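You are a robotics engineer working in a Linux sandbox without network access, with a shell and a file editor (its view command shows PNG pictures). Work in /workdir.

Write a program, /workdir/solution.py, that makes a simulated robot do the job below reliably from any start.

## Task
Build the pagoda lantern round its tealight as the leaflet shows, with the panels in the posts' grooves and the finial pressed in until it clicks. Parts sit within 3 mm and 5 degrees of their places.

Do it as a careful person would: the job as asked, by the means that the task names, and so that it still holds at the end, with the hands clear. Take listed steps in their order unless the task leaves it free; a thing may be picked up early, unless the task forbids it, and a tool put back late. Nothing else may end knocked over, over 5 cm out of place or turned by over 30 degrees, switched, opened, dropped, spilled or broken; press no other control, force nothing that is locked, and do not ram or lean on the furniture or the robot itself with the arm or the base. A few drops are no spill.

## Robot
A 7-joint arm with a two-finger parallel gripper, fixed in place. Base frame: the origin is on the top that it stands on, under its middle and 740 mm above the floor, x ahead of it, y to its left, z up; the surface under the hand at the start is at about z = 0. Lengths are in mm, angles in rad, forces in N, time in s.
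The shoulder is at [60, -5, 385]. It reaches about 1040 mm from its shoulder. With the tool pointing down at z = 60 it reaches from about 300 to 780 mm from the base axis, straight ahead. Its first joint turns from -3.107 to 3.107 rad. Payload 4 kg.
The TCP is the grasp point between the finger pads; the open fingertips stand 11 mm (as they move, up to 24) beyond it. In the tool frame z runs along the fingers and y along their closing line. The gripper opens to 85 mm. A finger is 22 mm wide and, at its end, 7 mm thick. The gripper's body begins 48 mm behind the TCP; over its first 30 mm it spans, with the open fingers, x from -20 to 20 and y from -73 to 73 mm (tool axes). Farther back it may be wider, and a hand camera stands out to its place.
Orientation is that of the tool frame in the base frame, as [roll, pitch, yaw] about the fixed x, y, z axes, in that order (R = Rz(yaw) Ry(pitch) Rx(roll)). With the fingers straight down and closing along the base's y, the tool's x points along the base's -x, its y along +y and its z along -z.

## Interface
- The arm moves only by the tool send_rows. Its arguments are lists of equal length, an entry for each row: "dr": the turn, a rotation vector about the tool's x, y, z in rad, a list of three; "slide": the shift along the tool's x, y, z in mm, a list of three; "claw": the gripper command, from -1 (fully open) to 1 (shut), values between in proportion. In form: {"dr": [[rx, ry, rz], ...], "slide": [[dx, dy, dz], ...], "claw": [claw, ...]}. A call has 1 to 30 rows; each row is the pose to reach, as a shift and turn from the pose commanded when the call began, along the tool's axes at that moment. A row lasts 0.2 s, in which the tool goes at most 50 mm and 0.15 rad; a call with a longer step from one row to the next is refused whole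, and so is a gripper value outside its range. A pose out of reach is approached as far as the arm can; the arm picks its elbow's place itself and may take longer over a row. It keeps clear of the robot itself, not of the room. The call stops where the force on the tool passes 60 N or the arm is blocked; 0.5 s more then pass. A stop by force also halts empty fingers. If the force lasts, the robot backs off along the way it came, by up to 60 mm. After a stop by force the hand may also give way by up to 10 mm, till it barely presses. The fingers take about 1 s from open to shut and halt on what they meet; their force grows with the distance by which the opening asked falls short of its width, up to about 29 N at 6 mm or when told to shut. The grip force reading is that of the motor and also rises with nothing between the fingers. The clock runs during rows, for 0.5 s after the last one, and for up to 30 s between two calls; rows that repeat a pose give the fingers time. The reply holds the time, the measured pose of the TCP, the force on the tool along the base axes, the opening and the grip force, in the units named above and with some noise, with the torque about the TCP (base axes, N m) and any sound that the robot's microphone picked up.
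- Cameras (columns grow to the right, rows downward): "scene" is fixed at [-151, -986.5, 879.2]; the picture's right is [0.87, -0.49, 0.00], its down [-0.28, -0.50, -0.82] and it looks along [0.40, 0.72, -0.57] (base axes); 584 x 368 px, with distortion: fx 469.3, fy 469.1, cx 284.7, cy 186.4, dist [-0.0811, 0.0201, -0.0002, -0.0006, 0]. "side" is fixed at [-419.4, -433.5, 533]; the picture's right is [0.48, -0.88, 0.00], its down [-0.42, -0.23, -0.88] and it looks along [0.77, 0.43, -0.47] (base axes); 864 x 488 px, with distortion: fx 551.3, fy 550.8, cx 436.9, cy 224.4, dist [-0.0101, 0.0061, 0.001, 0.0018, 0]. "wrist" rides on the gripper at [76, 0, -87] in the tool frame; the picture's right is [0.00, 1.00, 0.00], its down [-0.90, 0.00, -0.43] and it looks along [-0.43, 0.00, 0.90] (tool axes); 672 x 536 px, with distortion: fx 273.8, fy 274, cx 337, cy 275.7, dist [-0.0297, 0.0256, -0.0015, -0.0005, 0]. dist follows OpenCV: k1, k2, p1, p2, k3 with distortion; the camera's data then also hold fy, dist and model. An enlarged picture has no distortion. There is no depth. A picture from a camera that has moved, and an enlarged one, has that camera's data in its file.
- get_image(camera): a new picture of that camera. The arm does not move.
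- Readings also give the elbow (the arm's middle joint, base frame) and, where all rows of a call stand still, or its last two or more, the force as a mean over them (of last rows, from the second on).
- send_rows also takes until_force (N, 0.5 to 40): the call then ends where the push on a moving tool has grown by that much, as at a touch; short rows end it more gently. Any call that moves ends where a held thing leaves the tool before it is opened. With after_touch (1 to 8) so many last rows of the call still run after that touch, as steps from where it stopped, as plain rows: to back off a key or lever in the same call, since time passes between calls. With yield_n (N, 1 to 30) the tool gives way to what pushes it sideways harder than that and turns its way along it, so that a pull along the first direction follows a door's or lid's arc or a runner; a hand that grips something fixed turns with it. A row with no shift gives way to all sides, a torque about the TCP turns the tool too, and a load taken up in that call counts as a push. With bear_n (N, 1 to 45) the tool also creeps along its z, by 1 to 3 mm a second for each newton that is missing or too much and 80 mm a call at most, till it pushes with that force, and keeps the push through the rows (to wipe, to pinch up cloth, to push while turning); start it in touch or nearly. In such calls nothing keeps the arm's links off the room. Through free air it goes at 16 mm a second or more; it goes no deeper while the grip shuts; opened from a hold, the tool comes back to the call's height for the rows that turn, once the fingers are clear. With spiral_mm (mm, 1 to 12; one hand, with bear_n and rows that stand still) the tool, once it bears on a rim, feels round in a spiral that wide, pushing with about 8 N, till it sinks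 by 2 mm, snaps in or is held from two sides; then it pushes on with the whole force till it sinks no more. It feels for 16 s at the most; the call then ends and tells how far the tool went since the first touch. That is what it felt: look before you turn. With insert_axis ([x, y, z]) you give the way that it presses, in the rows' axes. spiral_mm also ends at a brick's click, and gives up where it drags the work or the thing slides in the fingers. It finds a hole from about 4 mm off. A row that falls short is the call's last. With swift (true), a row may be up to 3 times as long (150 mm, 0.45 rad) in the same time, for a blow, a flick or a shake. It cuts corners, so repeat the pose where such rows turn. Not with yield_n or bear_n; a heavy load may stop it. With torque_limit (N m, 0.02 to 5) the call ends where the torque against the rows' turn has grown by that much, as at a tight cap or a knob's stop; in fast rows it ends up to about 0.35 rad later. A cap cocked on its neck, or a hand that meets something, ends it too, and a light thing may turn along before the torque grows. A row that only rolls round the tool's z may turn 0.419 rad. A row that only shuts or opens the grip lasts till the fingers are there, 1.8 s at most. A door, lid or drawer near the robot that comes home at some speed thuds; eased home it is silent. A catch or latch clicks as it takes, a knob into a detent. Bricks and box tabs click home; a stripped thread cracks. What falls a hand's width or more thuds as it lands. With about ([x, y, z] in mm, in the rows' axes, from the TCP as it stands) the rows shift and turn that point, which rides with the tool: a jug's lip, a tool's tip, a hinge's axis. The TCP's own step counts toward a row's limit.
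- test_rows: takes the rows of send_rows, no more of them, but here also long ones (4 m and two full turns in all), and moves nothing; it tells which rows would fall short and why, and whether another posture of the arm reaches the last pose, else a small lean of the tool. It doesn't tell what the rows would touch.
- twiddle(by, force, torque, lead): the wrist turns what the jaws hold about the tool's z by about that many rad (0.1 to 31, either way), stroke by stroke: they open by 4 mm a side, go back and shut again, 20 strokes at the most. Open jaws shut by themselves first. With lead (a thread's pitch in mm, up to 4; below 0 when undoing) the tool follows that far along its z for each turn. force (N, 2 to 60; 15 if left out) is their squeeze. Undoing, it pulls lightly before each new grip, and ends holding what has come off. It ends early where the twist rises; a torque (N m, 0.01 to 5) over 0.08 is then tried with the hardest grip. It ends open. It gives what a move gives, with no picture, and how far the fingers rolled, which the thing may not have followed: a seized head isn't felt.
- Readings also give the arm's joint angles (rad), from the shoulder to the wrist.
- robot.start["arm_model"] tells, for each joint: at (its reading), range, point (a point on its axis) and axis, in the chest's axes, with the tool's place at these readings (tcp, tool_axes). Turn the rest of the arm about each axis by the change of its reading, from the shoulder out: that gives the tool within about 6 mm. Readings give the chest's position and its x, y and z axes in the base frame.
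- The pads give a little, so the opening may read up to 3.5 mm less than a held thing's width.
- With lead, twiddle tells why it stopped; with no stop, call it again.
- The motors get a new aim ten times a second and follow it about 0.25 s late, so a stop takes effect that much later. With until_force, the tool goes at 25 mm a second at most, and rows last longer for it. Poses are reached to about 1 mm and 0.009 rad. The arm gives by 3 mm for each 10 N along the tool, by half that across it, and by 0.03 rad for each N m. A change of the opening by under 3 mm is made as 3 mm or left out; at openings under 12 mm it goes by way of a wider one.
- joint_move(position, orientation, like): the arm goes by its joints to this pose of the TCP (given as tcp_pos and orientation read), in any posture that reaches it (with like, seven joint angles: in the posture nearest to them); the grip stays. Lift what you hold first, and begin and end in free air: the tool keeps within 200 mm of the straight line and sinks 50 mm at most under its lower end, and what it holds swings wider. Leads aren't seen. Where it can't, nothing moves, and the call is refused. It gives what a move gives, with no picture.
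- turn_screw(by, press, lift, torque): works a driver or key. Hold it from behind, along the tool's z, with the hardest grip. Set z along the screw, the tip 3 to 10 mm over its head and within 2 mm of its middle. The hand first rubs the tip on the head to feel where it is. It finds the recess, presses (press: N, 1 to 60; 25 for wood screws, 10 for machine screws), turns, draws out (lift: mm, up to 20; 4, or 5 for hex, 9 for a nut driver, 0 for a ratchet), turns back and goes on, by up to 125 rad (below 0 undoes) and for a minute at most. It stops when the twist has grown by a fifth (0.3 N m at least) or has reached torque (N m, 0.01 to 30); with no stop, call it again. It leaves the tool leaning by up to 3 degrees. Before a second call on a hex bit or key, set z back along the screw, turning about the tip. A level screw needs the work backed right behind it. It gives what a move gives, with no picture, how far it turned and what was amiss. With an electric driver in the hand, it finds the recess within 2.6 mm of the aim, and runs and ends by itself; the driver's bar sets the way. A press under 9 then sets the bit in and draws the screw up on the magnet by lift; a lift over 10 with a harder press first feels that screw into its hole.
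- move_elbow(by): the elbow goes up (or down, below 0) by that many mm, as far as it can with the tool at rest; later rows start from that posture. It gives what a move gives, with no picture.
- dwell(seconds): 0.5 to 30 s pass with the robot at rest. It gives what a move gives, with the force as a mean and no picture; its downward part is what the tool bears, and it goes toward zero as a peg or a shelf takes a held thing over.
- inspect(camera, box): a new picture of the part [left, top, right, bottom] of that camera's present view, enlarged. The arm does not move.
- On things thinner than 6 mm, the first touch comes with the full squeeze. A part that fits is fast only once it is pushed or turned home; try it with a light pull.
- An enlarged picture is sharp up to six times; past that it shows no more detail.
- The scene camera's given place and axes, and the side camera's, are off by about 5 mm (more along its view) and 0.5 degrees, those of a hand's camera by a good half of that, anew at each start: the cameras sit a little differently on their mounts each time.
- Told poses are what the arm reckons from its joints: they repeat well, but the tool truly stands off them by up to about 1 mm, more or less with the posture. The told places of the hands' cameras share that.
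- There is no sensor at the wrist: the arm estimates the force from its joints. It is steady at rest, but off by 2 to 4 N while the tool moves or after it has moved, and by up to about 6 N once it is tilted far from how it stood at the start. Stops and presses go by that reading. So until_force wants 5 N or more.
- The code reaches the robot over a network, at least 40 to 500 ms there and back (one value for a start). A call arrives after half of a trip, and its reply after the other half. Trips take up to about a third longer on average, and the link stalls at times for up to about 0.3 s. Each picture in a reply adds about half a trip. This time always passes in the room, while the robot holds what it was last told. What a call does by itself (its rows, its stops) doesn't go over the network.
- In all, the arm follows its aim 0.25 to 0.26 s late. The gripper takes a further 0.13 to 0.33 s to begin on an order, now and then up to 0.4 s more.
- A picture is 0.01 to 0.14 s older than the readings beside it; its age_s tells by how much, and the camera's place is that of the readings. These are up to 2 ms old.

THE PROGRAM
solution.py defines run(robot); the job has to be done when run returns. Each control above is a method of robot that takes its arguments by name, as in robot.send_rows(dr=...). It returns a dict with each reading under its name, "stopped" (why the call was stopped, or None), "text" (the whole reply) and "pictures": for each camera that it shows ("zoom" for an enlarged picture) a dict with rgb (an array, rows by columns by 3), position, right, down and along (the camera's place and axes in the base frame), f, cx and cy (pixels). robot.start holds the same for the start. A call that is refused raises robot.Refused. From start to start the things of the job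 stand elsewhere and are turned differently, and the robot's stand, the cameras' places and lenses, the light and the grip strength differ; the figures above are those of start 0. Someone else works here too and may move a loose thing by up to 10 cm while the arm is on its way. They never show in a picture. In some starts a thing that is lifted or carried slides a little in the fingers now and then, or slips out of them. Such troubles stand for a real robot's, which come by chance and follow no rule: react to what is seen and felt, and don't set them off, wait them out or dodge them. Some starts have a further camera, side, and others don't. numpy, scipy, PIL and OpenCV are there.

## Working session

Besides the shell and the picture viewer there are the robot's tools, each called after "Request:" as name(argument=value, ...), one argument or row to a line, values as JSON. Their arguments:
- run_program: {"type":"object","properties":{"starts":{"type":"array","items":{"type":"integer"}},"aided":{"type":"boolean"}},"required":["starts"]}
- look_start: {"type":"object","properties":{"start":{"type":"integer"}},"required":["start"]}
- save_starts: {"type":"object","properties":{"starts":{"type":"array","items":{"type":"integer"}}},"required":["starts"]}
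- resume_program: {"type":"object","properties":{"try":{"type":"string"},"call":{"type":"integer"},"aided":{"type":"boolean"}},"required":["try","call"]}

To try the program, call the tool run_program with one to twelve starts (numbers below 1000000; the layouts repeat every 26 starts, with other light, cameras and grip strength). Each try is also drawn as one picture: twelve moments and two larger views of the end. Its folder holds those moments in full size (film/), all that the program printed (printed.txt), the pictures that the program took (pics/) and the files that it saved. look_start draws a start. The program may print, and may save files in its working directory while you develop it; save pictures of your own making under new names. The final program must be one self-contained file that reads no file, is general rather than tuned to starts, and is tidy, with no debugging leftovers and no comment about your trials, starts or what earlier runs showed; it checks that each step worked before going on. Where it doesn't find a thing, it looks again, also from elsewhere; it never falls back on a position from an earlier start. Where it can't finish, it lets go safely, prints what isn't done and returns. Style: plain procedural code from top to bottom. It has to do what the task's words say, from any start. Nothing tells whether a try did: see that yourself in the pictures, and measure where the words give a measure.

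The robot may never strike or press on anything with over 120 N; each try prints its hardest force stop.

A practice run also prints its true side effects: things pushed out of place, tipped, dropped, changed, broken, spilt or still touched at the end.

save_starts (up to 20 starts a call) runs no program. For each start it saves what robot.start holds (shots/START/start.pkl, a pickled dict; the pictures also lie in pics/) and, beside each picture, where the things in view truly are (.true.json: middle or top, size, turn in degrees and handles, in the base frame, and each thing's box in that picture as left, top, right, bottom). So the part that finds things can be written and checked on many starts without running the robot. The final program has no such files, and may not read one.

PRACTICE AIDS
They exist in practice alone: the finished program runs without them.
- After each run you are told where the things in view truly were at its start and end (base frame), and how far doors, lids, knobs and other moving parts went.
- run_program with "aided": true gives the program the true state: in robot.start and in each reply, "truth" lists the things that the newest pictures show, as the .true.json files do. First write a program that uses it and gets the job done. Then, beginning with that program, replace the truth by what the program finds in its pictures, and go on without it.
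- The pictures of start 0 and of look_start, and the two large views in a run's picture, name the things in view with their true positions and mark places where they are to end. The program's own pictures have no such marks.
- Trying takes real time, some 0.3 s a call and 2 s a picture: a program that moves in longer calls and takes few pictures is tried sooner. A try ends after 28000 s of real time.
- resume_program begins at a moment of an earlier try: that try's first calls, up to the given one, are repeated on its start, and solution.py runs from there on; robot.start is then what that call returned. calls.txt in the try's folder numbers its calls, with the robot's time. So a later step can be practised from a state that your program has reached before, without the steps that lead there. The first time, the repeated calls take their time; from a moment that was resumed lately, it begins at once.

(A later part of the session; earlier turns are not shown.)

View /workdir/runs/054_start158/film.png

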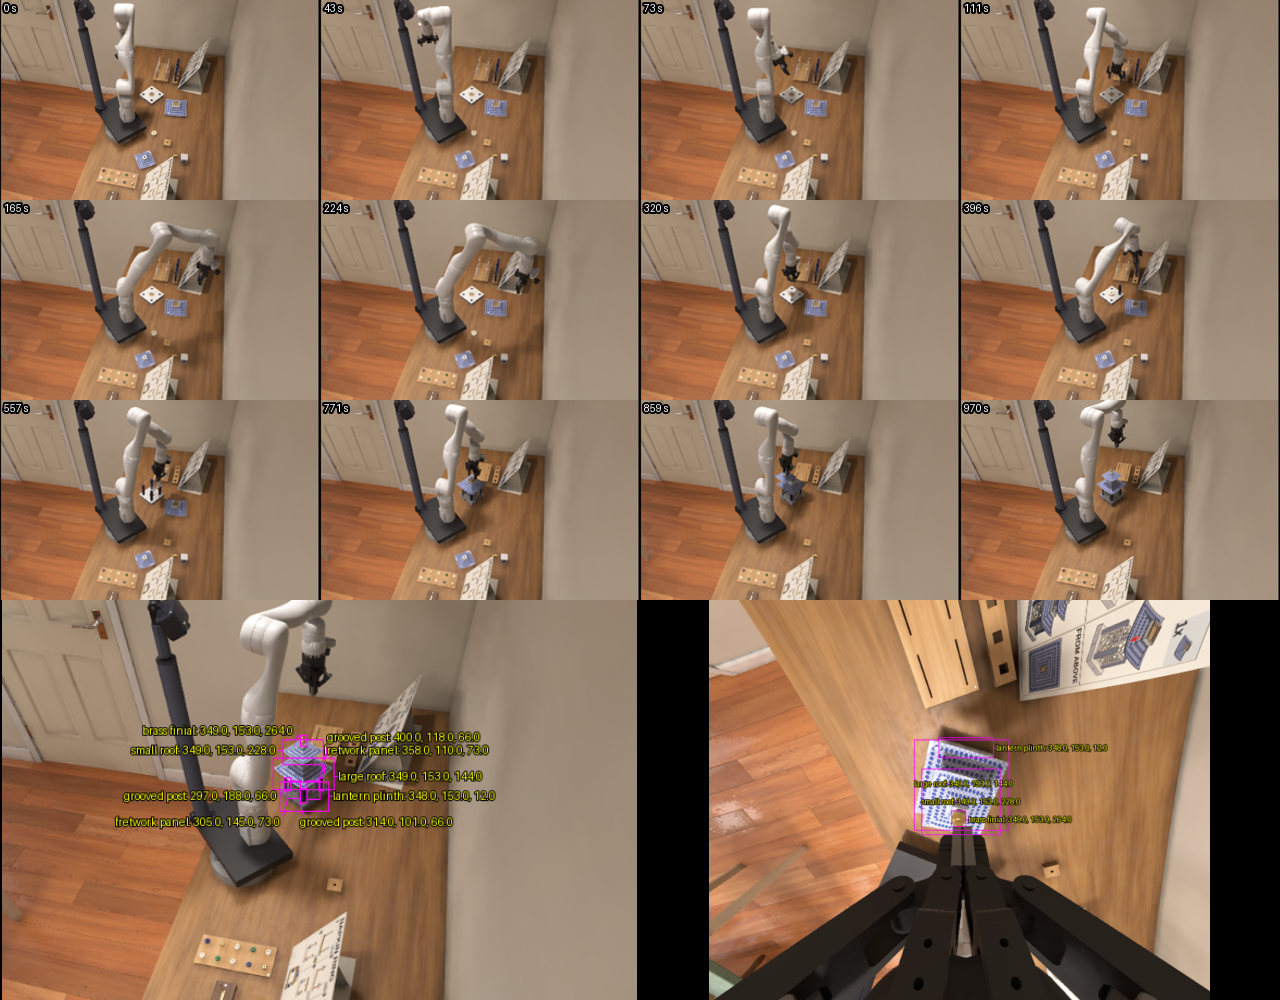

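View /workdir/out/e1.png

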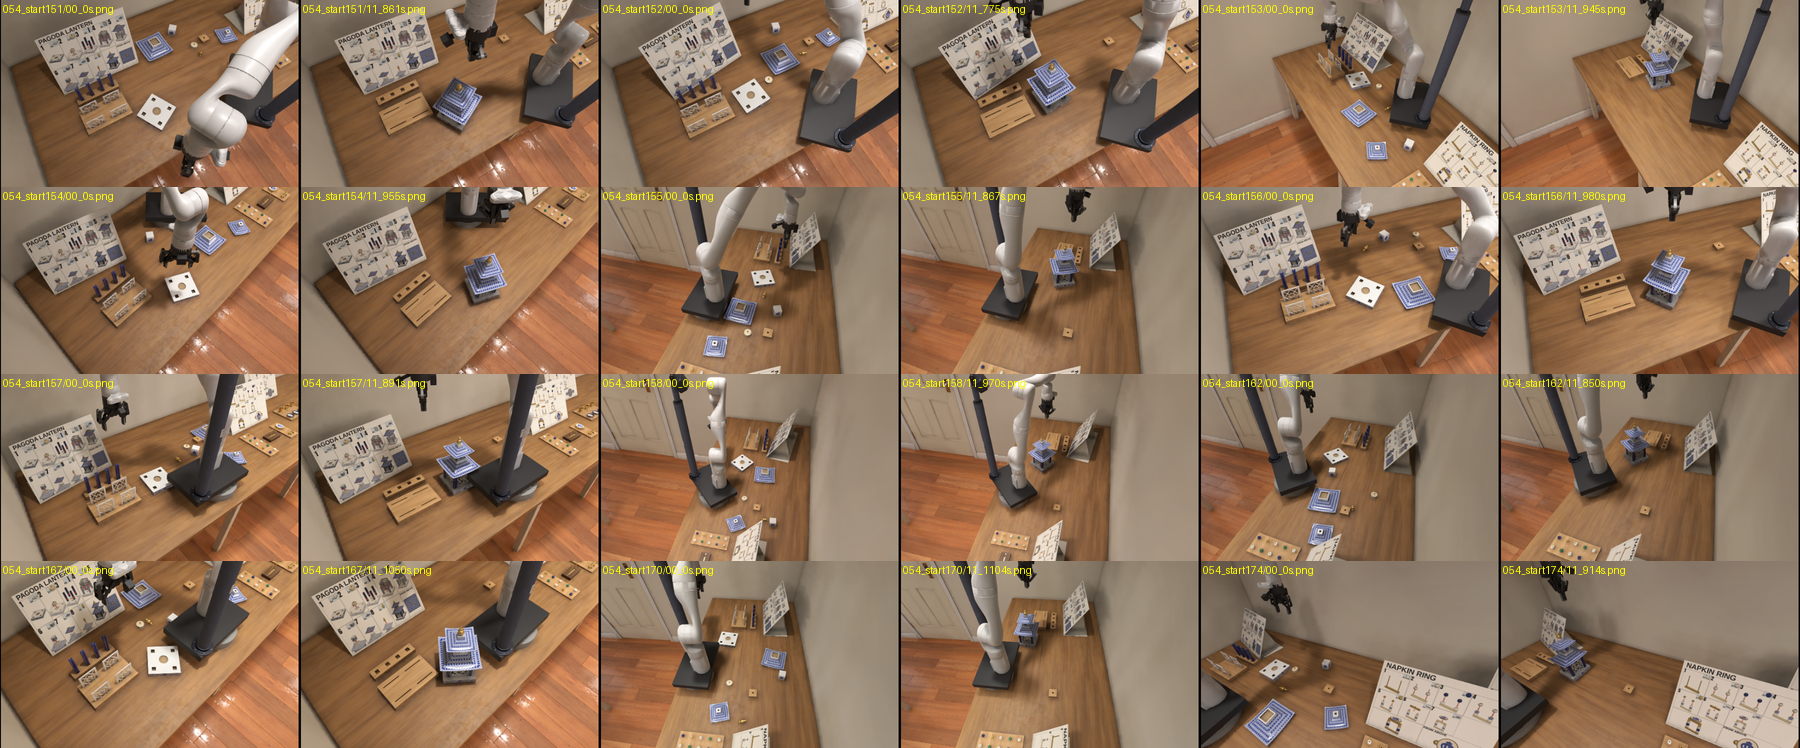

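```bash
cd /workdir; sed -n 1,60p runs/054_start154/log.txt | cut -c1-330 | head -45; cat dev/src/50_arm.py
```

```text
[6 14 1] survey [ 50. 342. 380.  11.  19. 150.]
[8 20 1] survey [-50. 340. 379.  11.  19. 150.]
[13 31 2] survey [-60. 470. 380.   0. -22.  -0.]
[15 36 2] survey [  0. 470. 379.  -0. -22.   0.]
[17 41 2] survey [ 75. 470. 379.   0. -22.   0.]
[19 45 2] survey [ 50. 599. 380.  -0. -22.   0.]
[21 49 3] survey [ 20. 600. 380.   0. -22.  -0.]
[23 53 3] survey [-20. 600. 380.   0. -22.   0.]
[25 57 3] survey [-50. 600. 380.   0. -22.  -0.]
[29 65 5] examine plinth [515.   57.5  15. ] -> [513.39  56.54   0.71   0.09   0.02  17.86] 1.0
[33 79 6] calibration view [514.58  56.19   0.58   0.3   -0.17  17.89] 1.0
[36 87 6] calibration view [515.53  58.83   0.46   0.35   0.14  17.93] 1.0
[43 101 7] calibration view [514.96  60.95  -0.12   0.04  -0.09  17.79] 0.91
[49 116 7] calibration view [514.82  56.95   0.45   0.13   0.01  17.77] 0.99
[50 116 7] REPLY send_rows None {'out of reach, approached as far as the arm can': 'row 20 (row 20: joint 6, 7 at its end (1 is at the shoulder); short by 6.0 mm and 0.14 rad)'}
[53 123 7] REPLY send_rows None {'out of reach, approached as far as the arm can': 'row 1 (row 1: joint 6, 7 at its end (1 is at the shoulder); short by 6.0 mm and 0.122 rad)'}
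[59 131 8] REPLY send_rows None {'out of reach, approached as far as the arm can': 'row 5 (row 5: joint 6, 7 at its end (1 is at the shoulder); short by 7.0 mm and 0.035 rad)'}
[62 134 8] REPLY send_rows None {'out of reach, approached as far as the arm can': 'row 2 (row 2: joint 6, 7 at its end (1 is at the shoulder); short by 9.0 mm and 0.0 rad)'}
[65 137 8] REPLY send_rows None {'out of reach, approached as far as the arm can': 'row 1 (row 1: joint 6, 7 at its end (1 is at the shoulder); short by 31.0 mm and 0.035 rad)'}
[71 143 8] REPLY send_rows None {'out of reach, approached as far as the arm can': 'row 1 (row 1: joint 6, 7 at its end (1 is at the shoulder); short by 9.0 mm and 0.07 rad)'}
[74 146 8] REPLY send_rows None {'out of reach, approached as far as the arm can': 'row 1 (row 1: joint 6, 7 at its end (1 is at the shoulder); short by 11.0 mm and 0.0 rad)'}
[77 149 8] REPLY send_rows None {'out of reach, approached as far as the arm can': 'row 1 (row 1: joint 6, 7 at its end (1 is at the shoulder); short by 42.0 mm and 0.035 rad)'}
[86 162 8] calibration view [509.8   56.5   -0.25  -0.09  -0.17  17.94] 1.0
[86 162 8] mount [-4.2  -0.04  0.8 ] [-0.03  0.15 -0.09] plinth [512.24  58.95  -0.33   0.05  -0.04  17.97] misfit 3.25
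[92 191 11] examine large roof [202.5 227.5  45. ] -> [203.3  227.99  -0.43  -0.01   0.02  43.74] 0.99
[107 216 14] examine small roof [100.  432.5  15. ] -> [103.01 431.84   1.29   0.11   0.05  16.16] 1.0
[111 229 17] examine panel [ 675.  -227.5  135. ] -> [ 672.95 -227.25    6.38    0.17    0.2   134.82] 0.97
[112 229 17] examine panel [ 617.5 -282.5  135. ] -> [ 615.68 -283.86    6.68    0.28    0.02  134.78] 0.99
[113 229 18] examine panel [ 595.  -147.5  135. ] -> [ 595.25 -148.29    7.69   -0.03    1.03  134.97] 0.98
[116 233 18] examine panel [ 540. -205.  135.] -> [ 537.34 -204.67    6.46    0.14    0.24  134.8 ] 0.93
[117 233 20] examine post [ 530.  -317.5    0. ] -> [ 532.03 -313.21    7.83   -0.3     0.08   46.29] 0.88
[118 233 20] examine post [ 495. -275.    0.] -> [ 494.84 -273.19    8.35   -0.06   -0.62   44.92] 0.94
[119 233 21] examine post [ 572.5 -350.     0. ] -> [ 570.63 -352.45    8.     -0.67    0.17   42.59] 0.89
[120 233 22] examine post [ 455.  -237.5    0. ] -> [ 455.1  -235.64    7.75    0.32   -0.04   45.8 ] 0.83
[125 255 25] examine upper storey [-232.5  727.5    7.5] -> [-248.39  728.91    0.17    0.02    0.01   20.45] 0.25
[128 270 25] REPLY send_rows stopped in row 4: the arm was blocked (upper arm on something outside); the commanded pose is now the measured one {'the upper arm leant on something, up to 51 N': ''}
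[129 272 25] REPLY send_rows None {'the upper arm leant on something, up to 14 N': ''}
[135 286 26] examine upper storey [ 197.5 -105.    15. ] -> [ 201.01 -104.08    0.51    0.01   -0.1     9.74] 0.77
[141 300 28] examine tealight [345.  -32.5   0. ] -> [345.21 -34.92   0.22  -0.05   0.07  -0.  ] 0.96
[151 332 33] examine finial [-197.17  792.6   -75.  ] -> [-189.93  799.1    16.33 -179.97   74.94  -47.92] 0.39
[157 351 34] examine finial [310.33 132.6  -75.  ] -> [296.89 173.29  16.34 179.99  74.64 108.31] 0.77
[157 351 35] site 2.32 None
[162 359 37] plan tealight cost 16.92 pick [ -7. 287.  33.  -3.  22.   7.] place [  7. 455.  79.  -4.  22.  11.]
[166 370 37] take tealight [345.16 -34.11  -0.09  -0.03  -0.01  -0.  ] moved [-0.06  0.81 -0.31] 0.78 true None
[170 378 37] gap 37.6 12.5 [-0.11  0.21 -0.15]


# ---------------------------------------------------------------- the arm

SHOULDER, UPPER_ARM, FOREARM, HAND = np.array([60.0, 0.0, 385.0]), 421.0, 314.0, 309.5
FLIP, FINGER_BALLS = np.diag([1.0, -1.0, -1.0]), 32
FIRST_STEPS = np.pad([(0, 0, 0), (0, 0, 70), (0, 50, 0), (0, 0, 130), (0, -50, 0), (12, 20, 0), (-12, 20, 0)], ((0, 0), (0, 3)))


def mast_turn(bow):
    """How far the first joint turns toward the mast with the upper arm bowed so far. Its head meets a high elbow."""
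    return 1.22 + 0.26 * step_up(bow, 0.55, 0.85)


def posture(hands):
    """Joint angles in rad, the wrist's distance from the shoulder, and the elbow. The elbow is up;
    toward the mast the first joint stays behind and the forearm swings on."""
    wrist = hands[:, :3, 3] - HAND * hands[:, :3, 2] - SHOULDER
    span = norm(wrist)
    d = np.clip(span, 150, UPPER_ARM + FOREARM - 1)
    q = np.zeros((len(hands), 7))
    q[:, 3] = np.arccos((d * d - UPPER_ARM ** 2 - FOREARM ** 2) / (2 * UPPER_ARM * FOREARM))
    along = (UPPER_ARM + FOREARM * np.cos(q[:, 3])) * span / d
    bow = np.arccos(wrist[:, 2] / span) - np.arccos(along / span)
    q[:, 0] = np.minimum(np.arctan2(wrist[:, 1], wrist[:, 0]), mast_turn(bow))
    ahead = wrist[:, 0] * np.cos(q[:, 0]) + wrist[:, 1] * np.sin(q[:, 0])
    q[:, 1] = np.arctan2(ahead, wrist[:, 2]) - np.arccos(np.clip(along / np.hypot(ahead, wrist[:, 2]), -1, 1))
    upper_arm = Rotation.from_euler('ZY', q[:, :2])
    beyond = upper_arm.inv().apply(wrist)
    q[:, 2] = -np.arctan2(beyond[:, 1], beyond[:, 0])
    M = (upper_arm * Rotation.from_euler('ZY', q[:, 2:4] * (-1, 1))).inv().as_matrix() @ hands[:, :3, :3]
    q[:, 4] = -np.arctan2(M[:, 1, 2], M[:, 0, 2])
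    q[:, 5] = np.arccos(np.clip(M[:, 2, 2], -1, 1))
    q[:, 6] = -np.arctan2(-M[:, 2, 1], M[:, 2, 0])
    return q, span, SHOULDER + upper_arm.apply(UPPER_ARM * Z)


def slack(hands):
    """How far these poses are from the arm's limits, in mm or about that; below 0 is out of reach."""
    q, span, _ = posture(hands)
    roll = q[:, 4] + q[:, 6]
    bent = np.min([2.0 - q[:, 5], q[:, 5] - 0.2, 2.9 - np.abs(q[:, 6]), 2.3 - np.abs(q[:, 4]), 2.95 - np.abs(roll)], axis=0)
    straight = np.minimum(0.7 - q[:, 5], 2.4 - np.abs(wrap(roll, 2 * np.pi)))
    angles = np.min([np.maximum(bent, np.minimum(straight, 0.1)), 2.1 + q[:, 0], 2 * (q[:, 1] - 0.08), 0.85 + q[:, 2]], axis=0)
    return np.min([span - 255, 728 - span, 100 * angles], axis=0)


def hand_balls(gap):
    """The hand as balls (x, y, z, radius) in the tool's frame; the fingers' ends come first."""
    tip, inner = fingertip(gap), gap / 2
    balls = [(x, s * (inner + 3.7), tip - z, 3.7) for s in (1, -1) for x in (-7.6, 0, 7.6) for z in (3.4, 13, 23, 33)]
    balls += [(x, s * (inner + 8), tip - z, 6) for s in (1, -1) for x in (-4, 4) for z in (14, 27)]
    for s in (1, -1):
        balls += [(x, s * (inner + y), tip - z, 11) for x in (-9, 9) for y, z in ((11, 46), (21, 50))]
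        balls += [(0, s * min(inner + 28, 54), -52, 21), (0, s * 50, -78, 22), (62, s * 25, -150, 26)]
    balls += [(0, 0, -68, 21), (0, 0, -105, 43), (80, 0, -100, 23), (52, 0, -112, 20), (-42, 0, -110, 20)]
    return np.array(balls + [(0, 0, z, 48) for z in (-145, -190, -235, -275, -HAND)])


def part_balls(name, grip):
    """A held part as small balls along the edges of its hull, in the tool's frame."""
    points = apply(grip, box_edges(hull(name), 32))
    return np.c_[points, np.zeros(len(points))]


def clearance(hands, balls, skip=()):
    """The least room of the hand's balls and the forearm at each of these poses."""
    if len(hands) > 1500:
        return np.concatenate([clearance(half, balls, skip) for half in np.array_split(hands, 2)])
    elbow = posture(hands)[2]
    wrist = hands[:, :3, 3] - HAND * hands[:, :3, 2]
    points = balls[:, :3] @ hands[:, :3, :3].transpose(0, 2, 1) + hands[:, None, :3, 3]
    along = (elbow - SHOULDER)[:, None] / UPPER_ARM
    nearest = SHOULDER + along * np.clip(((points - SHOULDER) * along).sum(axis=2), 0, UPPER_ARM)[..., None]
    own = (norm(points - nearest) - balls[:, 3] - 55).min(axis=1)
    forearm = wrist[:, None] + np.linspace(0.2, 1, 5)[:, None] * (elbow - wrist)[:, None]
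    room = room_at(np.concatenate([points, forearm], axis=1), np.r_[balls[:, 3], np.full(5, 50.0)], skip)
    return np.minimum(room.min(axis=1), own)


def linkage(angles):
    """The tool's pose at these joint angles, which are told more finely than its orientation, and how
    it shifts and turns with each of them."""
    model, T, axes, points = S['model'], pose(z=SHOULDER[2]), [], []
    for axis, point, now, then in zip(model['axis'], np.array(model['point']), angles, model['at']):
        axes.append(T[:3, :3] @ axis)
        points.append(apply(T, point))
        T = T @ twist(np.r_[point, np.array(axis) * (now - then)]) @ pose(*-point)
    hand = pose(*apply(T, model['tcp']))
    hand[:3, :3] = Rotation.from_matrix(T[:3, :3] @ np.array(model['tool_axes']).T).as_matrix()
    return hand, np.hstack([np.cross(axes, hand[:3, 3] - points), axes]).T


def steer():
    """Draw the reckoned aim of the arm toward the hand: a little within the joints' play, else wholly."""
    d = untwist(inv(S['aim']) @ S['hand'])
    gains = 0.25 + 0.75 * np.array([step_up(norm(d[:3]), 0.9, 1.6), step_up(norm(d[3:]), 0.007, 0.014)])
    S['aim'] = S['aim'] @ twist(d * np.repeat(gains, 3))


def note(reply, passed=None):
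    """Take in the readings after a move through these poses. Gives the reason if it was stopped."""
    S['hand'] = linkage(reply['joint angles'])[0]
    S['hand'][:3, 3] = reply['tcp_pos']
    S['gap'], S['reply'] = reply['finger_gap'], reply
    S['clicked'] |= any(sound in str(reply.get('heard')) for sound in ('snap', 'click'))
    if passed is None:
        S['aim'] = S['hand']
    elif reply['stopped']:
        passed = np.concatenate([line(a, b, 0.5, 0.01) for a, b in zip([S['aim']] + passed, passed)])
        S['aim'] = passed[norm(passed[:, :3, 3] - S['hand'][:3, 3]).argmin()]
    else:
        S['aim'] = passed[-1]
    steer()
    return reply['stopped']


def follow(hands, **options):
    """Move through poses that lie a row apart and come to rest. Gives the reason if the move was stopped."""
    hands = list(hands) + [hands[-1]] * 3
    while hands:
        hands[:1] = line(S['aim'], hands[0], 45, 0.14)
        rows = np.array([untwist(inv(S['aim']) @ T) for T in hands[:30]])
        count = int(np.argmax(np.r_[norm(rows[:, 3:]) > 2.6, True]))
        reply = S['robot'].send_rows(dr=rows[:count, 3:].tolist(), slide=rows[:count, :3].tolist(),
                                     claw=[S['claw']] * count, **options)
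        if note(reply, hands[:count]):
            return reply['stopped']
        hands = hands[count:]
    return None


def line(start, end, step=30.0, turn=0.12):
    d = untwist(inv(start) @ end)
    count = int(max(1, np.ceil(norm(d[:3]) / step), np.ceil(norm(d[3:]) / turn)))
    return np.array([start @ twist(d * (k + 1) / count) for k in range(count)])


def go(end, step=30.0, **options):
    return follow(line(S['aim'], end, step), **options)


def set_gap(gap):
    """Ask for an opening and wait till the fingers are there or have met something."""
    S['claw'] = float(np.clip(1 - gap / 42.5, -1, 1))
    for _ in range(3):
        before = S['gap']
        follow([S['aim']])
        if abs(S['gap'] - gap) < 1.2 or abs(S['gap'] - before) < 0.3:
            break


def polar(T):
    """A pose as bearing and distance from the shoulder, height, two tilts and a spin."""
    bearing = heading(T[:3, 3] - SHOULDER)
    R = pose(yaw=-bearing)[:3, :3] @ T[:3, :3] @ FLIP
    swing = np.degrees(turn_between(Z, R[:, 2]))
    spin = heading(Rotation.from_rotvec(-swing, degrees=True).apply(R[:, 0]))
    return np.array([bearing, norm(T[:2, 3] - SHOULDER[:2]), T[2, 3], swing[0], swing[1], spin])


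def from_polar(c):
    zero = np.zeros(len(c))
    turn = Rotation.from_rotvec(c[:, :1] * Z, degrees=True)
    hands = np.tile(np.eye(4), (len(c), 1, 1))
    hands[:, :3, :3] = (turn * Rotation.from_rotvec(np.c_[c[:, 3:5], zero], degrees=True)
                        * Rotation.from_rotvec(c[:, 5:] * Z, degrees=True)).as_matrix() @ FLIP
    hands[:, :3, 3] = turn.apply(np.c_[c[:, 1], zero, c[:, 2]]) + SHOULDER * (1, 1, 0)
    return hands


def lifted(c, height, pull, keep):
    """That pose raised to the height, drawn in, with less tilt, and brought within reach."""
    c = np.r_[c[0], c[1] - pull, max(c[2], height), keep * c[3:5], c[5]]
    rise = c[2] + HAND * np.cos(np.radians(norm(c[3:5]))) - SHOULDER[2]
    behind = HAND * np.sin(np.radians(c[4]))
    c[1] = np.clip(c[1] + behind, 290 + 75 * step_up(rise, 150, 330), np.sqrt(705 ** 2 - rise ** 2)) - behind
    return c


def path_through(stops):
    rows = [stops[0][None]]
    for a, b in zip(stops, stops[1:]):
        d = b - a
        shift = norm(np.r_[np.radians(d[0]) * max(a[1], b[1]), d[1:3]])
        turn = abs(d[0] + d[5]) + np.radians(max(norm(a[3:5]), norm(b[3:5]))) * abs(d[0]) + norm(d[3:5])
        count = int(np.ceil(max(shift / 32, turn / 7, abs(d[0]) / 7, abs(d[5]) / 7)))
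        rows.append(a + d * np.arange(1, count + 1)[:, None] / max(count, 1))
    return from_polar(np.vstack(rows))


def best_path(options, ends, balls, skip):
    """The first of these lists of stops that keeps ample room, else the best one, and its rating.
    Near the journey's ends a path may be as tight as they are."""
    tight, least = clearance(ends, balls, skip), min(0, slack(ends)[0]) - 1
    best, best_rating = None, -np.inf
    for stops in options:
        hands = path_through(stops)
        if slack(hands).min() < least:
            continue
        fine = np.concatenate([hands, hands[1:]])
        fine[len(hands):, :3, 3] = (hands[1:, :3, 3] + hands[:-1, :3, 3]) / 2
        room = clearance(fine, balls, skip)
        wanted = (tight + 0.15 * norm(fine[:, None, :3, 3] - ends[:, :3, 3])).min(axis=1)
        rating = (room - np.minimum(wanted, 22)).min()
        if rating > best_rating and (room > np.minimum(wanted - 3, 2)).all():
            best, best_rating = stops, rating
        if best_rating > -3:
            break
    return best, best_rating


def ways_up(T, height):
    """Lists of stops that lead from a pose up to the height, with a first step aside or back along the fingers."""
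    c = polar(T)
    back = np.array([polar(T @ pose(z=-distance)) for distance in (0, 50, 100, 160)])
    back[:, 5] = np.unwrap(back[:, 5], period=360)
    starts = [[c, c + step] for step in FIRST_STEPS] + [list(back[:count]) for count in (2, 3, 4)]
    return [stops + [lifted(stops[-1], height, pull, keep)] for stops in starts for pull in (0, 100, 200)
            for keep in (0, 1)[:1 + (norm(c[3:5]) > 8)]]


def route(start, end, balls, skip=()):
    """A path of rows between two poses that keeps clear of everything, or None."""
    a, b, ends = polar(start), polar(end), np.array([start, end])
    lowest = 150 + (balls[:, 2] + balls[:, 3]).max()
    direct = norm(start[:3, 3] - end[:3, 3]) < 130 or min(a[2], b[2]) > lowest
    best, best_rating = best_path([[a, b]] * bool(direct), ends, balls, skip)
    for height in np.arange(lowest, lowest + 190, 45):
        if best_rating > -3:
            break
        up, down = (best_path(ways_up(T, height), ends, balls, skip)[0] for T in ends)
        if up and down:
            detours = [[]] + [[lifted(c, height, pull, 0) for c in (up[-1], down[-1])] for pull in (0, 100, 200, 300)]
            stops, rating = best_path([up + detour + down[::-1] for detour in detours], ends, balls, skip)
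            if rating > best_rating:
                best, best_rating = stops, rating
    return path_through(best)[1:] if best else None


def load_balls():
    """The balls of the hand as it is now, with what it holds, and the things that they leave out."""
    held = S['held']
    if held is None:
        return hand_balls(max(S['gap'], 42.5 * (1 - S['claw']))), ()
    return np.vstack([hand_balls(S['gap']), part_balls(held['name'], S['grip'])]), (held,)


def straighten():
    """Take the usual posture by a joint move that ends where the hand is. False if that is refused."""
    try:
        note(S['robot'].joint_move(position=S['reply']['tcp_pos'], like=posture(S['hand'][None])[0][0].tolist(),
                                   orientation=Rotation.from_matrix(S['hand'][:3, :3]).as_euler('xyz').tolist()))
    except S['robot'].Refused:
        return False
    return True


def turn_left(angles):
    """How far the first joint may still turn toward the mast."""
    return mast_turn(angles[1]) + 0.14 - angles[0]


def mind_elbow():
    """Bring the elbow away from the mast, or back up over the hand."""
    if turn_left(S['reply']['joint angles']) < 0.08 and clearance(S['hand'][None], *load_balls())[0] > 20:
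        straighten()
    for _ in range(2):
        turn, _, swing = S['reply']['joint angles'][:3]
        if swing > (0.3 if turn > 1.2 else 0.5) or (swing < -0.5 and turn < 0.8):
            try:
                note(S['robot'].move_elbow(by=250), [S['aim']])
            except S['robot'].Refused:
                break


def safe_rows(hands):
    """How many of these poses the arm can pass, moving its joints as little as it can, before its
    elbow swings toward the mast."""
    angles = np.array(S['reply']['joint angles'])
    for count, hand in enumerate(np.repeat(hands, 2, axis=0)):
        T, motion = linkage(angles)
        angles += np.linalg.pinv(motion) @ np.r_[hand[:3, 3] - T[:3, 3], untwist(hand @ inv(T))[3:]]
        if turn_left(angles) < 0:
            return max(count // 2, 1)
    return len(hands)


def travel(end):
    """Go to a pose by a clear route. False if there is none or the arm did not get there.
    The elbow swings out as the hand spins, so it is minded before the descent and near the mast."""
    hands = route(S['hand'], end, *load_balls())
    if hands is None or not len(hands):
        return hands is not None
    descent = len(hands) - int(np.argmax(hands[::-1, 2, 3] > hands[:, 2, 3].max() - 1))
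    for leg in np.split(hands, [descent] if descent < len(hands) - 2 else []):
        while len(leg):
            count = safe_rows(leg)
            if follow(leg[:count]):
                return False
            mind_elbow()
            leg = leg[count:]
    return norm(S['hand'][:3, 3] - end[:3, 3]) < 10


def clear_ones(hands, least):
    hands = np.array(hands)
    hands = hands[slack(hands) > 0]
    return hands[clearance(hands, *load_balls()) > least] if len(hands) else hands


def first_clear(hands, least=15.0):
    """Go to the first of these poses that is in reach and clear. False if there is none."""
    return any(travel(T) for T in clear_ones(hands, least)[:4])


def mind_wrist():
    """A wrist that has folded over to its mirrored posture soon meets its stops. It is turned back
    high over the table and nearly straight, where the hand swings little."""
    roll, bend = S['reply']['joint angles'][4:6]
    if bend < -0.25 and abs(roll) > 1.5:
        spin = np.copysign(75, roll)
        if first_clear(from_polar(np.array([(bearing, 540, 400, 0, -42, spin) for bearing in (0, -30, 30, -55)])), 35):
            log('WRIST', S['reply']['joint angles'])
            straighten()
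            log('WRIST', S['reply']['joint angles'], S['reply']['text'][:300])


def draw_in():
    """From where the hand stands at first, go up and inward, unwind the wrist and straighten the arm."""
    here, wrist = polar(S['hand']), np.degrees(S['reply']['joint angles'][6])
    here[5] = wrist + wrap(here[5] - wrist)
    there = np.r_[np.clip(here[0], -50, 50), 400, max(here[2], 380), 0, 0, np.clip(here[5], -110, 110)]
    follow(path_through([here, there])[1:])
    if not straighten():
        mind_elbow()
```

```bash
cd /workdir; grep -lE "leant|blocked" runs/0[3-5]*_start*/log.txt | tr '\n' ' '; echo; grep -hE "leant|blocked" runs/04[5-9]*_start*/log.txt runs/05*_start*/log.txt | cut -c1-230 | head -20; echo; sed -n 34,135p runs/054_start154/joints.txt | cut -c1-150 | awk 'NR%2==1 || NR>84'
```

```text
runs/032_start1/log.txt runs/033_start1/log.txt runs/035_start37/log.txt runs/044_start3/log.txt runs/054_start154/log.txt 
[128 270 25] REPLY send_rows stopped in row 4: the arm was blocked (upper arm on something outside); the commanded pose is now the measured one {'the upper arm leant on something, up to 51 N': ''}
[129 272 25] REPLY send_rows None {'the upper arm leant on something, up to 14 N': ''}

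50 send_rows [528.  14. 341.] [ 0.71  1.26  2.07  1.55  1.92 -2.05 -3.06] 85.1 0.0
52 move_elbow [528.  14. 341.] [ 0.71  1.26  2.07  1.55  1.92 -2.05 -3.06] 85.1 0.0
54 move_elbow [526.  12. 340.] [ 0.71  1.25  2.07  1.56  1.91 -2.05 -3.06] 85.1 0.1
56 send_rows [426.  10. 340.] [ 0.92  1.09  2.05  1.87  2.19 -1.83 -2.92] 85.1 0.0
58 move_elbow [426.  10. 340.] [ 0.99  0.92  1.9   1.87  2.28 -1.64 -3.06] 85.1 0.0
60 move_elbow [406. -18. 236.] [ 0.71  1.51  2.18  2.11  1.97 -2.05 -3.06] 85.1 0.0
62 send_rows [404. -19. 280.] [ 0.72  1.41  2.23  2.05  2.07 -2.05 -3.06] 85.1 0.1
64 move_elbow [404. -19. 280.] [ 0.71  1.41  2.23  2.05  2.07 -2.05 -3.06] 85.1 0.1
66 move_elbow [407. -20. 281.] [ 0.71  1.4   2.22  2.04  2.06 -2.05 -3.06] 85.1 0.1
68 send_rows [407. -20. 281.] [ 0.71  1.4   2.22  2.04  2.06 -2.05 -3.06] 85.1 0.2
70 move_elbow [407. -20. 281.] [ 0.71  1.4   2.22  2.04  2.06 -2.05 -3.06] 85.1 0.0
72 move_elbow [407. -20. 278.] [ 0.71  1.4   2.22  2.05  2.05 -2.05 -3.06] 85.1 0.1
74 send_rows [406. -22. 299.] [ 0.71  1.36  2.25  2.01  2.09 -2.05 -3.06] 85.1 0.0
76 move_elbow [405. -22. 299.] [ 0.71  1.36  2.24  2.01  2.09 -2.05 -3.06] 85.1 0.1
78 move_elbow [406. -20. 299.] [ 0.72  1.36  2.24  2.01  2.09 -2.05 -3.06] 85.1 0.0
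80 send_rows [380. -19. 299.] [ 0.78  1.28  2.21  2.08  2.17 -1.94 -3.05] 85.1 0.1
82 move_elbow [380. -19. 299.] [ 0.78  1.28  2.21  2.08  2.17 -1.94 -3.05] 85.1 0.1
84 move_elbow [456. 108. 243.] [ 1.16  1.97  2.64  2.14  1.72 -2.04 -3.06] 85.1 0.1
87 send_rows [333. 212. 245.] [ 1.63  1.25  1.92  2.04  2.13 -1.63 -0.91] 85.1 0.1
89 joint_move [247. 240. 246.] [ 0.78  0.46 -0.03  1.91 -0.1   1.11  2.51] 85.1 0.0
93 send_rows [207. 288. 245.] [ 0.92  0.4  -0.06  1.98 -0.13  0.97  2.18] 85.1 0.0
95 joint_move [158. 356. 243.] [ 1.21  0.29 -0.03  2.15 -0.13  0.55  1.06] 85.1 0.0
97 joint_move [140. 372. 243.] [ 1.21  0.27 -0.12  2.21 -0.08  0.41  0.71] 85.1 0.0
99 joint_move [127. 383. 243.] [ 1.23  0.27 -0.16  2.25  0.01  0.31  0.41] 85.1 0.1
101 joint_move [114. 393. 242.] [ 1.22  0.27 -0.23  2.28  0.2   0.22  0.02] 85.1 0.1
103 joint_move [106. 399. 242.] [ 1.22  0.28 -0.27  2.3   0.38  0.19 -0.27] 85.1 0.2
105 joint_move [100. 403. 242.] [ 1.24  0.28 -0.27  2.32  0.56  0.13 -0.54] 85.1 0.1
109 send_rows [ 646. -219.  277.] [-0.46  0.6  -0.16  1.57  0.18  0.55 -0.14] 85.1 0.0
121 send_rows [ 524. -178.  276.] [-0.49  0.57 -0.19  1.53  0.1   1.05 -0.07] 85.1 0.0
123 send_rows [-168.  709.  235.] [ 1.36  1.22 -1.    0.87  0.44  1.    0.94] 85.1 0.1
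127 send_rows [ 350. -139.  341.] [-1.64  0.74 -1.33  1.79  0.18  1.28  1.69] 85.1 0.1
129 send_rows [ 356. -162.  341.] [-1.46  0.39 -1.25  1.9   0.4   1.15  1.45] 85.1 0.1
131 move_elbow [ 356. -161.  342.] [-1.09  0.2  -0.7   1.9   0.14  1.08  1.74] 85.1 0.0
133 send_rows [245. -58. 236.] [ 0.2   0.43  0.02  2.23  0.35  1.05 -2.85] 85.1 0.1
137 send_rows [326. -54. 236.] [-1.37  0.3  -0.79  2.46 -0.53  0.44  1.85] 85.1 0.0
139 move_elbow [326. -54. 236.] [-1.14  0.24 -0.51  2.46 -0.7   0.5   2.04] 85.1 0.0
143 move_elbow [347. -35. 234.] [-1.04  0.26 -0.54  2.44 -0.7   0.45  1.97] 85.1 0.2
145 send_rows [329. 501. 220.] [ 0.74  0.6  -0.33  1.97 -0.64  0.03  1.12] 85.1 0.0
147 joint_move [-16. 702. 210.] [ 1.39  0.84 -0.43  1.65  1.84  0.21 -1.55] 85.1 0.1
149 joint_move [-168.  718.  206.] [ 1.48  1.02 -0.74  1.52  1.89  0.47 -1.49] 85.1 0.1
153 send_rows [304. 125. 230.] [-1.    0.81 -1.53  2.45  0.92  0.56  0.26] 85.1 0.1
155 move_elbow [304. 125. 230.] [-0.52  0.28 -0.59  2.47 -0.68  0.45  2.01] 85.1 0.0
159 move_elbow [316. 105. 227.] [-0.54  0.3  -0.54  2.43 -0.6   0.48  2.02] 85.1 0.1
160 move_elbow [316. 105. 227.] [-0.54  0.3  -0.54  2.43 -0.6   0.48  2.02] 85.1 0.1
161 send_rows [350. -65. 207.] [-0.83  0.51 -0.33  2.12 -0.28  0.8   2.37] 85.1 0.0
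163 send_rows [350. -64. 207.] [-0.83  0.51 -0.33  2.12 -0.28  0.8   2.37] 48.3 0.2
164 send_rows [350. -65. 206.] [-0.28  0.32 -0.08  2.27  0.06  0.55  1.79] 48.3 0.1
165 send_rows [358. -34.  67.] [ 0.14  0.9   0.33  1.97 -0.32  0.72  0.4 ] 48.3 0.1
167 send_rows [358. -34.  67.] [ 0.14  0.9   0.33  1.97 -0.32  0.72  0.4 ] 48.3 0.0
168 send_rows [344. -34.  33.] [ 0.11  0.97  0.29  2.01 -0.35  0.61  0.42] 48.3 0.1
169 send_rows [344. -34.  33.] [ 0.12  0.97  0.28  2.01 -0.35  0.61  0.43] 37.6 12.2
170 send_rows [344. -34.  33.] [ 0.12  0.97  0.28  2.01 -0.35  0.61  0.43] 37.6 12.5
171 send_rows [344. -34.  49.] [ 0.12  0.93  0.3   2.02 -0.33  0.64  0.42] 37.6 12.2
172 send_rows [512.  59. 188.] [ 0.32  0.62  0.28  1.79 -0.24  0.76  0.4 ] 37.6 12.0
173 send_rows [511.  59.  78.] [ 0.33  1.04  0.31  1.4  -0.22  1.12  0.33] 37.6 12.3
175 send_rows [512.  59.  79.] [ 0.33  1.05  0.31  1.38 -0.22  1.13  0.33] 37.6 12.1
176 send_rows [512.  58.  61.] [ 0.33  1.08  0.3   1.38 -0.22  1.1   0.32] 37.6 11.8
177 send_rows [512.  59.  51.] [ 0.33  1.1   0.3   1.38 -0.22  1.09  0.32] 37.6 12.3
178 send_rows [512.  59.  51.] [ 0.33  1.1   0.3   1.38 -0.22  1.09  0.32] 47.5 0.0
179 send_rows [525.  63.  85.] [ 0.33  1.06  0.3   1.32 -0.21  1.18  0.31] 47.5 0.0
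```

```bash
cd /workdir; cat dev/src/60_find.py; cat dev/src/89_log.py | head -60
```

```text
# ---------------------------------------------------------------- looking

FINEST = 6.0  # pixels to a millimetre
LOOK_ALIKES = {'post': [pose(yaw=30), pose(yaw=60)], 'tealight': [pose(z=17, roll=180)], 'finial': [pose(z=2 * FINIAL_BALL, roll=180)],
               'upper storey': [pose(z=25) @ turn @ pose(z=-25) for turn in (pose(roll=90), pose(pitch=90))]}


def snap(points=None):
    """A picture from the hand, enlarged to these points if any are given."""
    if points is not None:
        height, width = S['lens']['rgb'].shape[:2]
        view = dict(S['lens'], hand=S['hand'])
        uv = np.clip(project(view, points), 0, (width, height))
        least = max(0.2, view['f'] / norm(points.mean(axis=0) - eye(view)[:3, 3]) / FINEST)
        half = np.array([width, height]) * np.clip(((np.ptp(uv, axis=0) + 16) / (width, height)).max(), least, 1) / 2
        centre = np.clip((uv.min(axis=0) + uv.max(axis=0)) / 2, half, (width, height) - half)
        if half[0] < 0.45 * width:
            box = np.rint(np.r_[centre - half, centre + half]).astype(int).tolist()
            return picture(S['robot'].inspect(camera='wrist', box=box)['pictures']['zoom'], True)
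    return picture(S['robot'].get_image(camera='wrist')['pictures']['wrist'], True)


def outline(name, T, margin=0.0):
    return apply(T, corners(hull(name) + (0, 0, 0, margin, margin, 0))).reshape(-1, 3)


def aimed(point, distance, yaw, lean):
    """The pose of the hand at which its camera looks at the point from that distance."""
    T = hand_pose((0, 0, 0), yaw, lean)
    camera = T @ S['mount']
    return shifted(T, point - camera[:3, 3] - distance * camera[:3, 2])


def look_down_on(point, distance, spin=0.0):
    """Bring the hand's camera over a point, or as nearly over it as the room allows."""
    bearing = heading(point - SHOULDER)
    views = [(abs(lean + 25) + 0.15 * more + 0.1 * abs(turn), aimed(point, distance + more, bearing + spin + turn, lean))
             for lean in (-25, -15, -35, -5, -45, 5, 15, -55, 25) for more in (0, 60, 120, 190) for turn in (0, 50, -50, 100, -100, 150, -150)]
    return first_clear([T for _, T in sorted(views, key=lambda view: view[0])], 18)


def wide_picture():
    """A picture of all that the hand's camera sees, which also goes into the map."""
    pic = snap()
    S['wide'] = S['wide'][-15:] + [slimmed(pic)]
    map_walls([pic])
    carve([pic])
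    return pic


def survey():
    """Wide pictures of the table from high above it, first facing the stand and then facing outward."""
    pics, here = [], polar(S['hand'])
    side, inward = np.copysign(1, here[0]), np.copysign(150, here[5])
    stations = [(50, 340, inward), (-50, 340, inward), (-75, 470, 0), (0, 470, 0), (75, 470, 0),
                (50, 600, 0), (20, 600, 0), (-20, 600, 0), (-50, 600, 0)]
    for bearing, radius, spin in stations:
        tilts = apply(pose(yaw=spin), -22 * Y)[:2]
        for _ in range(2):
            hands = from_polar(np.array([(side * bearing * share, radius - pull, 380, *tilts, spin) for share in (1, 0.8, 0.6, 0.4)
                                         for pull in (0, -40, -80, 50, 100, 150) if 300 < radius - pull < 620]))
            hands = clear_ones(hands, 25)[:1]
            if not len(hands) or (pics and norm(hands[0, :3, 3] - S['hand'][:3, 3]) < 60) or not travel(hands[0]):
                break
            pics.append(slimmed(wide_picture()))
            log('survey', polar(S['hand']).round())
    return pics


def upright(T):
    """The level frame under that pose, turned like it."""
    axis = T[:3, 1] if abs(T[2, 1]) < 0.7 else np.cross(Z, T[:3, 0])
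    return pose(*T[:3, 3], heading(axis) - 90)


def middle(thing):
    points = outline(thing['name'], thing['pose'])
    return (points.min(axis=0) + points.max(axis=0)) / 2


def in_rack(thing):
    standing = tilt(thing['pose']) < 8 and abs(thing['pose'][2, 3] - RACK_FLOOR) < 4
    return thing['name'] in ('post', 'panel') and standing and not thing.get('built')


def rack_round(thing):
    return upright(thing['pose']), np.array([block(*((27, 27) if thing['name'] == 'post' else (56, 42)), -RACK_FLOOR, RACK_TOP - RACK_FLOOR)])


def in_the_way(thing, skip=()):
    """The other things, as they may hide this one."""
    if S['held'] is not None:
        S['held']['pose'] = S['hand'] @ S['grip']
    others = [(other['pose'], MODELS[other['name']]['solids']) for other in S['things']
              if not any(other is left for left in (thing, *skip)) and norm(other['pose'][:2, 3] - thing['pose'][:2, 3]) < 260]
    return others + ([rack_round(thing)] if in_rack(thing) and thing is not S['held'] else [])


def measure(thing, pic, shift, turn, turns=(0,), skip=()):
    """Fit a thing that rests on something level. Gives its pose and the share of its edges found."""
    name, frame = thing['name'], upright(thing['pose'])
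    frame[:2, 3] = middle(thing)[:2]
    calibrated = S['mount'] is not S['told mount']
    rock = 0.6 if in_rack(thing) or tilt(thing['pose']) > 3 or not calibrated else 0.15
    spread = (shift, shift, 0.5 if calibrated else 6, rock, rock, turn if MODELS[name]['turns'] or tilt(thing['pose']) > 20 else 0.01)
    fits = [fit([pic], name, frame @ pose(yaw=a) @ inv(frame) @ thing['pose'], frame @ pose(yaw=a), spread, in_the_way(thing, skip))
            for a in turns]
    return max(fits, key=lambda found: found[1])[:2]


def well_seen(thing):
    """Whether the hand's camera, where it is, has a steep and free view of the thing."""
    view, points = dict(S['lens'], hand=S['hand'], gap=S['gap']), outline(thing['name'], thing['pose'], 10)
    ray = eye(view)[:3, 3] - middle(thing)
    return norm(ray) < 480 and ray[2] > 0.85 * norm(ray) and in_sight(view, points).all()


def examine(name, T):
    """Check a guess in an enlarged picture. Gives the thing, or None if it is something else."""
    thing = dict(name=name, pose=T)
    if not well_seen(thing):
        if not look_down_on(middle(thing), 330):
            return None
        wide_picture()
    pic = snap(outline(name, T, 14))
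    turns = {'post': (0, 30, 60), 'holder': (0, 22, 45, 67), 'finial': (0, 180)}.get(name, (0,))
    more = {'finial': range(0, 360, 30), 'panel': (0, 20, -20), 'tealight': (0,)}.get(name, (0, 22, 45, 67))
    for shift, turns in ((4, turns), (7, more)):
        thing['pose'] = measure(dict(thing, pose=T), pic, shift, 9, turns)[0]
        thing['pose'], thing['share'] = measure(thing, pic, 1.2, 2.5)
        if thing['share'] > 0.6 or name == 'holder':
            break
    log('examine', name, desc(T)[[0, 1, 5]], '->', desc(thing['pose']), thing['share'])
    return thing if thing['share'] > (0.55 if name == 'holder' else 0.6) else None


def find(name, count, pics, near=None, radius=0.0):
    """Look for that many more parts of a kind, going by these wide pictures. Gives how many are still missing."""
    for _, T in guesses(pics, name, count + 4, near, radius):
        thing = examine(name, T) if count else None
        if thing and all(norm((middle(thing) - middle(other))[:2]) > (72 if other['name'] == 'plinth' else 14) for other in S['things']):
            S['things'].append(thing)
            S['racks'] += [rack_round(thing)] * in_rack(thing)
            count -= 1
    return count


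def look_from(point, distance, spin, lean, earlier):
    """Aim the hand's camera at a point with about that spin and lean, but not as from the earlier poses."""
    bearing = heading(point - SHOULDER)
    options = [(abs(more) + 0.3 * abs(turn) + 0.3 * farther, aimed(point, distance + farther, bearing + spin + turn, lean + more))
               for farther in (0, 40, 90, 150) for more in (0, 12, -12, 24, 36) for turn in (0, 30, -30, 60, -60)]
    return first_clear([T for _, T in sorted(options, key=lambda option: option[0])
                        if all(norm(untwist(inv(T) @ other)[3:]) > 0.35 for other in earlier)], 18)


def calibrate(plinth):
    """Find where the hand's camera truly sits, from pictures of the plinth taken from several sides."""
    top, views = raised(plinth['pose'], PLINTH_TOP), []
    for spin, lean in ((0, -25), (110, -25), (110, 10), (0, 15), (-110, 10), (-110, -25)):
        if look_from(top[:3, 3], 190, spin, lean, [view[0] for view in views]):
            pic = snap(outline('plinth', plinth['pose'], 10))
            T = fit([pic], 'plinth', plinth['pose'], top, (5, 5, 4, 0.5, 0.5, 1.5), in_the_way(plinth))[0]
            T, share, information = fit([pic], 'plinth', T, T @ pose(z=PLINTH_TOP), (20, 20, 20, 5, 5, 5), in_the_way(plinth), False)
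            log('calibration view', desc(T), share)
            if share < 0.4:
                return False
            noise = 0.2 * inv(information) + np.diag(np.r_[[0.2] * 3, np.radians([0.04] * 3)] ** 2)
            views.append((pic['hand'], inv(eye(pic)) @ T @ pose(z=PLINTH_TOP), np.linalg.cholesky(inv(noise)).T))
    if len(views) < 3:
        return False
    top = upright(top)
    top[2, 3] = PLINTH_TOP
    spread = np.r_[3, 3, 5, np.radians([0.4] * 3), 50, 50, 0.6, np.radians([0.15, 0.15, 20])]

    def misfit(x):
        mount, there = S['told mount'] @ twist(x[:6]), top @ twist(x[6:])
        return np.concatenate([root @ untwist(inv(hand @ mount @ seen) @ there) for hand, seen, root in views] + [x / spread])

    x = optimize.least_squares(misfit, np.zeros(12), x_scale=spread, loss='soft_l1', f_scale=2).x
    S['mount'], plinth['pose'] = S['told mount'] @ twist(x[:6]), top @ twist(x[6:]) @ pose(z=-PLINTH_TOP)
    log('mount', x[:3], np.degrees(x[3:6]), 'plinth', desc(plinth['pose']), 'misfit', np.abs(misfit(x)).max())
    return True


def loose(name):
    return [thing for thing in S['things'] if thing['name'] == name and not thing.get('built') and thing is not S['held']]


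def built(name):
    return [thing for thing in S['things'] if thing['name'] == name and thing.get('built')]


def forget(things):
    S['things'] = [thing for thing in S['things'] if not any(thing is other for other in things)]


def crooked_guesses(point):
    """The poses in which a panel may stand in one of the empty slots near a point."""
    slots = [T for T, boxes in S['racks'] if boxes[0, 3] > PANEL_WIDTH / 2 and norm(T[:2, 3] - point[:2]) < 260
             and all(norm((T - panel['pose'])[:2, 3]) > 25 for panel in loose('panel'))]
    return [T @ pose(z=56, pitch=a) @ pose(z=-PANEL_HEIGHT / 2) for T in slots[:4] for a in (0, 18, -18, 42, -42, 66, -66, 90)]


def find_fallen(name, pics, point):
    """The best match for a part in any pose round a point, in pictures from several sides."""
    centre, best, best_share = pose(*outline(name, np.eye(4)).mean(axis=0)), pose(*point), 0.0
    tries = [(T @ other, (2.5, 2.5, 2.5, 5, 5, 8)) for T in fallen_guesses(pics, name, point, 260, 4.0)
             for other in [pose()] + LOOK_ALIKES.get(name, [])]
    tries += [(T, (9, 1, 7, 1.5, 6, 1)) for T in crooked_guesses(point) if name == 'panel']
    for T, first_spread in tries:
        others = in_the_way(dict(name=name, pose=T))
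        for spread in (first_spread, (1, 1, 1, 2, 2, 3)):
            T, share, _ = fit(pics, name, T, T @ centre, spread, others)
        log('fallen', name, desc(T), share)
        if share > best_share and outline(name, T)[:, 2].min() > -5:
            best, best_share = T, share
    best = end_for_end(name, best) if name in LENGTH and tilt(best) > 90 else best
    thing = dict(name=name, pose=best @ pose(yaw=0 if MODELS[name]['turns'] else heading(best[2, :2])), share=best_share)
    log('FOUND', name, desc(best), tilt(best), best_share, middle(thing), 'true', true_of(thing))
    return thing


def find_round(name, count, point, second_look=False):
    """Look for that many parts round a point, standing or fallen; a doubtful match gets a second look
    from close by. Gives how many are still missing."""
    pics, known = [], len(S['things'])
    for spin, lean in ((0, 5), (115, 5), (0, -35), (-115, 5)):
        if look_from(point * (1, 1, 0), 290, spin, lean, [pic['hand'] for pic in pics]):
            pics.append(wide_picture())
    if len(pics) < 2:
        return count
    keep_scene(name, pics, point)  # dev
    count = find(name, count, pics, point, 260)
    for thing in S['things'][known:]:
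        share = fit(pics, name, thing['pose'], thing['pose'], (1, 1, 1, 0.5, 0.5, 1), in_the_way(thing), False)[1]
        log('confirm', name, desc(thing['pose']), share)
        if max(share, thing['share']) < 0.8 if in_rack(thing) else share < 0.62:
            forget([thing])
            count += 1
    while count:
        thing = find_fallen(name, pics, point)
        if thing['share'] < (0.66 if second_look else 0.76):
            break
        S['things'].append(thing)
        count -= 1
    carve(pics)
    return find_round(name, count, middle(thing), True) if count and thing['share'] > 0.55 and not second_look else count


def find_again(name, near):
    """Look for the parts of a kind whose places are not known, first round that point. False if none is at hand."""
    missing = KIT[name] - len(built(name)) - len(loose(name))
    set_gap(85)
    if near is not None:
        missing = find_round(name, missing, near)
    if missing:
        pics = survey()
        missing = find(name, missing, pics)
        for T in fallen_guesses(pics, name, SHOULDER, 850, 7.0)[:3] if missing else ():
            missing = missing and find_round(name, missing, middle(dict(name=name, pose=T)), True)
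    return bool(loose(name))


def desc(T):
    return np.r_[T[:3, 3], Rotation.from_matrix(T[:3, :3]).as_euler('xyz', degrees=True)].round(2)


def log(*a):
    import time
    np.set_printoptions(suppress=True, linewidth=200, precision=2)
    print('[%d %.0f %.0f]' % (getattr(S.get('robot'), 'calls', 0), S.get('reply', {}).get('clock', 0), time.process_time()),
          *[round(float(v), 2) if isinstance(v, (float, np.floating)) else v for v in a], file=open('log.txt', 'a'), flush=True)


KNOWN = ('stopped', 'text', 'clock', 'tcp_pos', 'orientation', 'wrist_force', 'ft_torque', 'finger_gap', 'grasp_force', 'joint angles', 'elbow',
         "joints allow a turn about the tool's z of", 'chest position', 'chest axes', 'truth', 'pictures', 'taken', 'mean force', 'stops so far',
         'hardest press of base, trunk or arm so far')


def true_of(thing):
    key = thing['name'].split()[-1] if 'roof' not in thing['name'] else thing['name']
    found = [t for t in S.get('truth') or [] if key in t['name']]
    if not found:
        return None
    t = min(found, key=lambda t: norm(np.array(t['centre']) - middle(thing)))
    return t['centre'], t['yaw'], t['tilt'], t['foot_top_z']


class Counted:
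    def __init__(self, robot, calls=0):
        self.robot, self.calls, self.start, self.Refused = robot, calls, robot.start, robot.Refused

    def __getattr__(self, name):
        def call(**k):
            r = getattr(self.robot, name)(**k)
            self.calls += 1
            if 'joint angles' in r:
                print(self.calls, name, np.round(r['tcp_pos']), np.round(r['joint angles'], 2), r['finger_gap'], r['grasp_force'], file=open('joints.txt', 'a'))
            if r.get('truth'):
                S['truth'] = r['truth']
            extra = {key: v for key, v in r.items() if key not in KNOWN and not key.startswith('stopped in') and 'times; it' not in key}
            if (r.get('stopped') and 'as much as was asked' not in r['stopped']) or (extra and name != 'move_elbow'):
                log('REPLY', name, r.get('stopped'), extra)
            return r
        return call


def checkpoint(tag):
    import pickle
    slim = lambda p: {k: (v.astype(np.uint8) if k == 'rgb' else v) for k, v in p.items() if k in ('rgb', 'f', 'centre', 'told', 'hand', 'gap', 'wood')}
    state = {k: v for k, v in S.items() if k not in ('robot', 'distance', 'wide', 'fixed', 'lens', 'filled', 'reply', 'pinch')}
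    state.update(filled=np.packbits(S['filled']), lens=slim(S['lens']), calls=S['robot'].calls, reply={k: v for k, v in S['reply'].items() if k != 'pictures'})
    import gzip
    pickle.dump(state, gzip.open('state_%s_%d.pkl.gz' % (tag, S['robot'].calls), 'wb', 1))


def restore(path):
    import pickle, gzip
    S.clear()
    S.update(pickle.load(gzip.open(path, 'rb')))
    S['filled'] = np.unpackbits(S['filled'])[:np.prod(MAP_CELLS)].reshape(MAP_CELLS).astype(bool)
```

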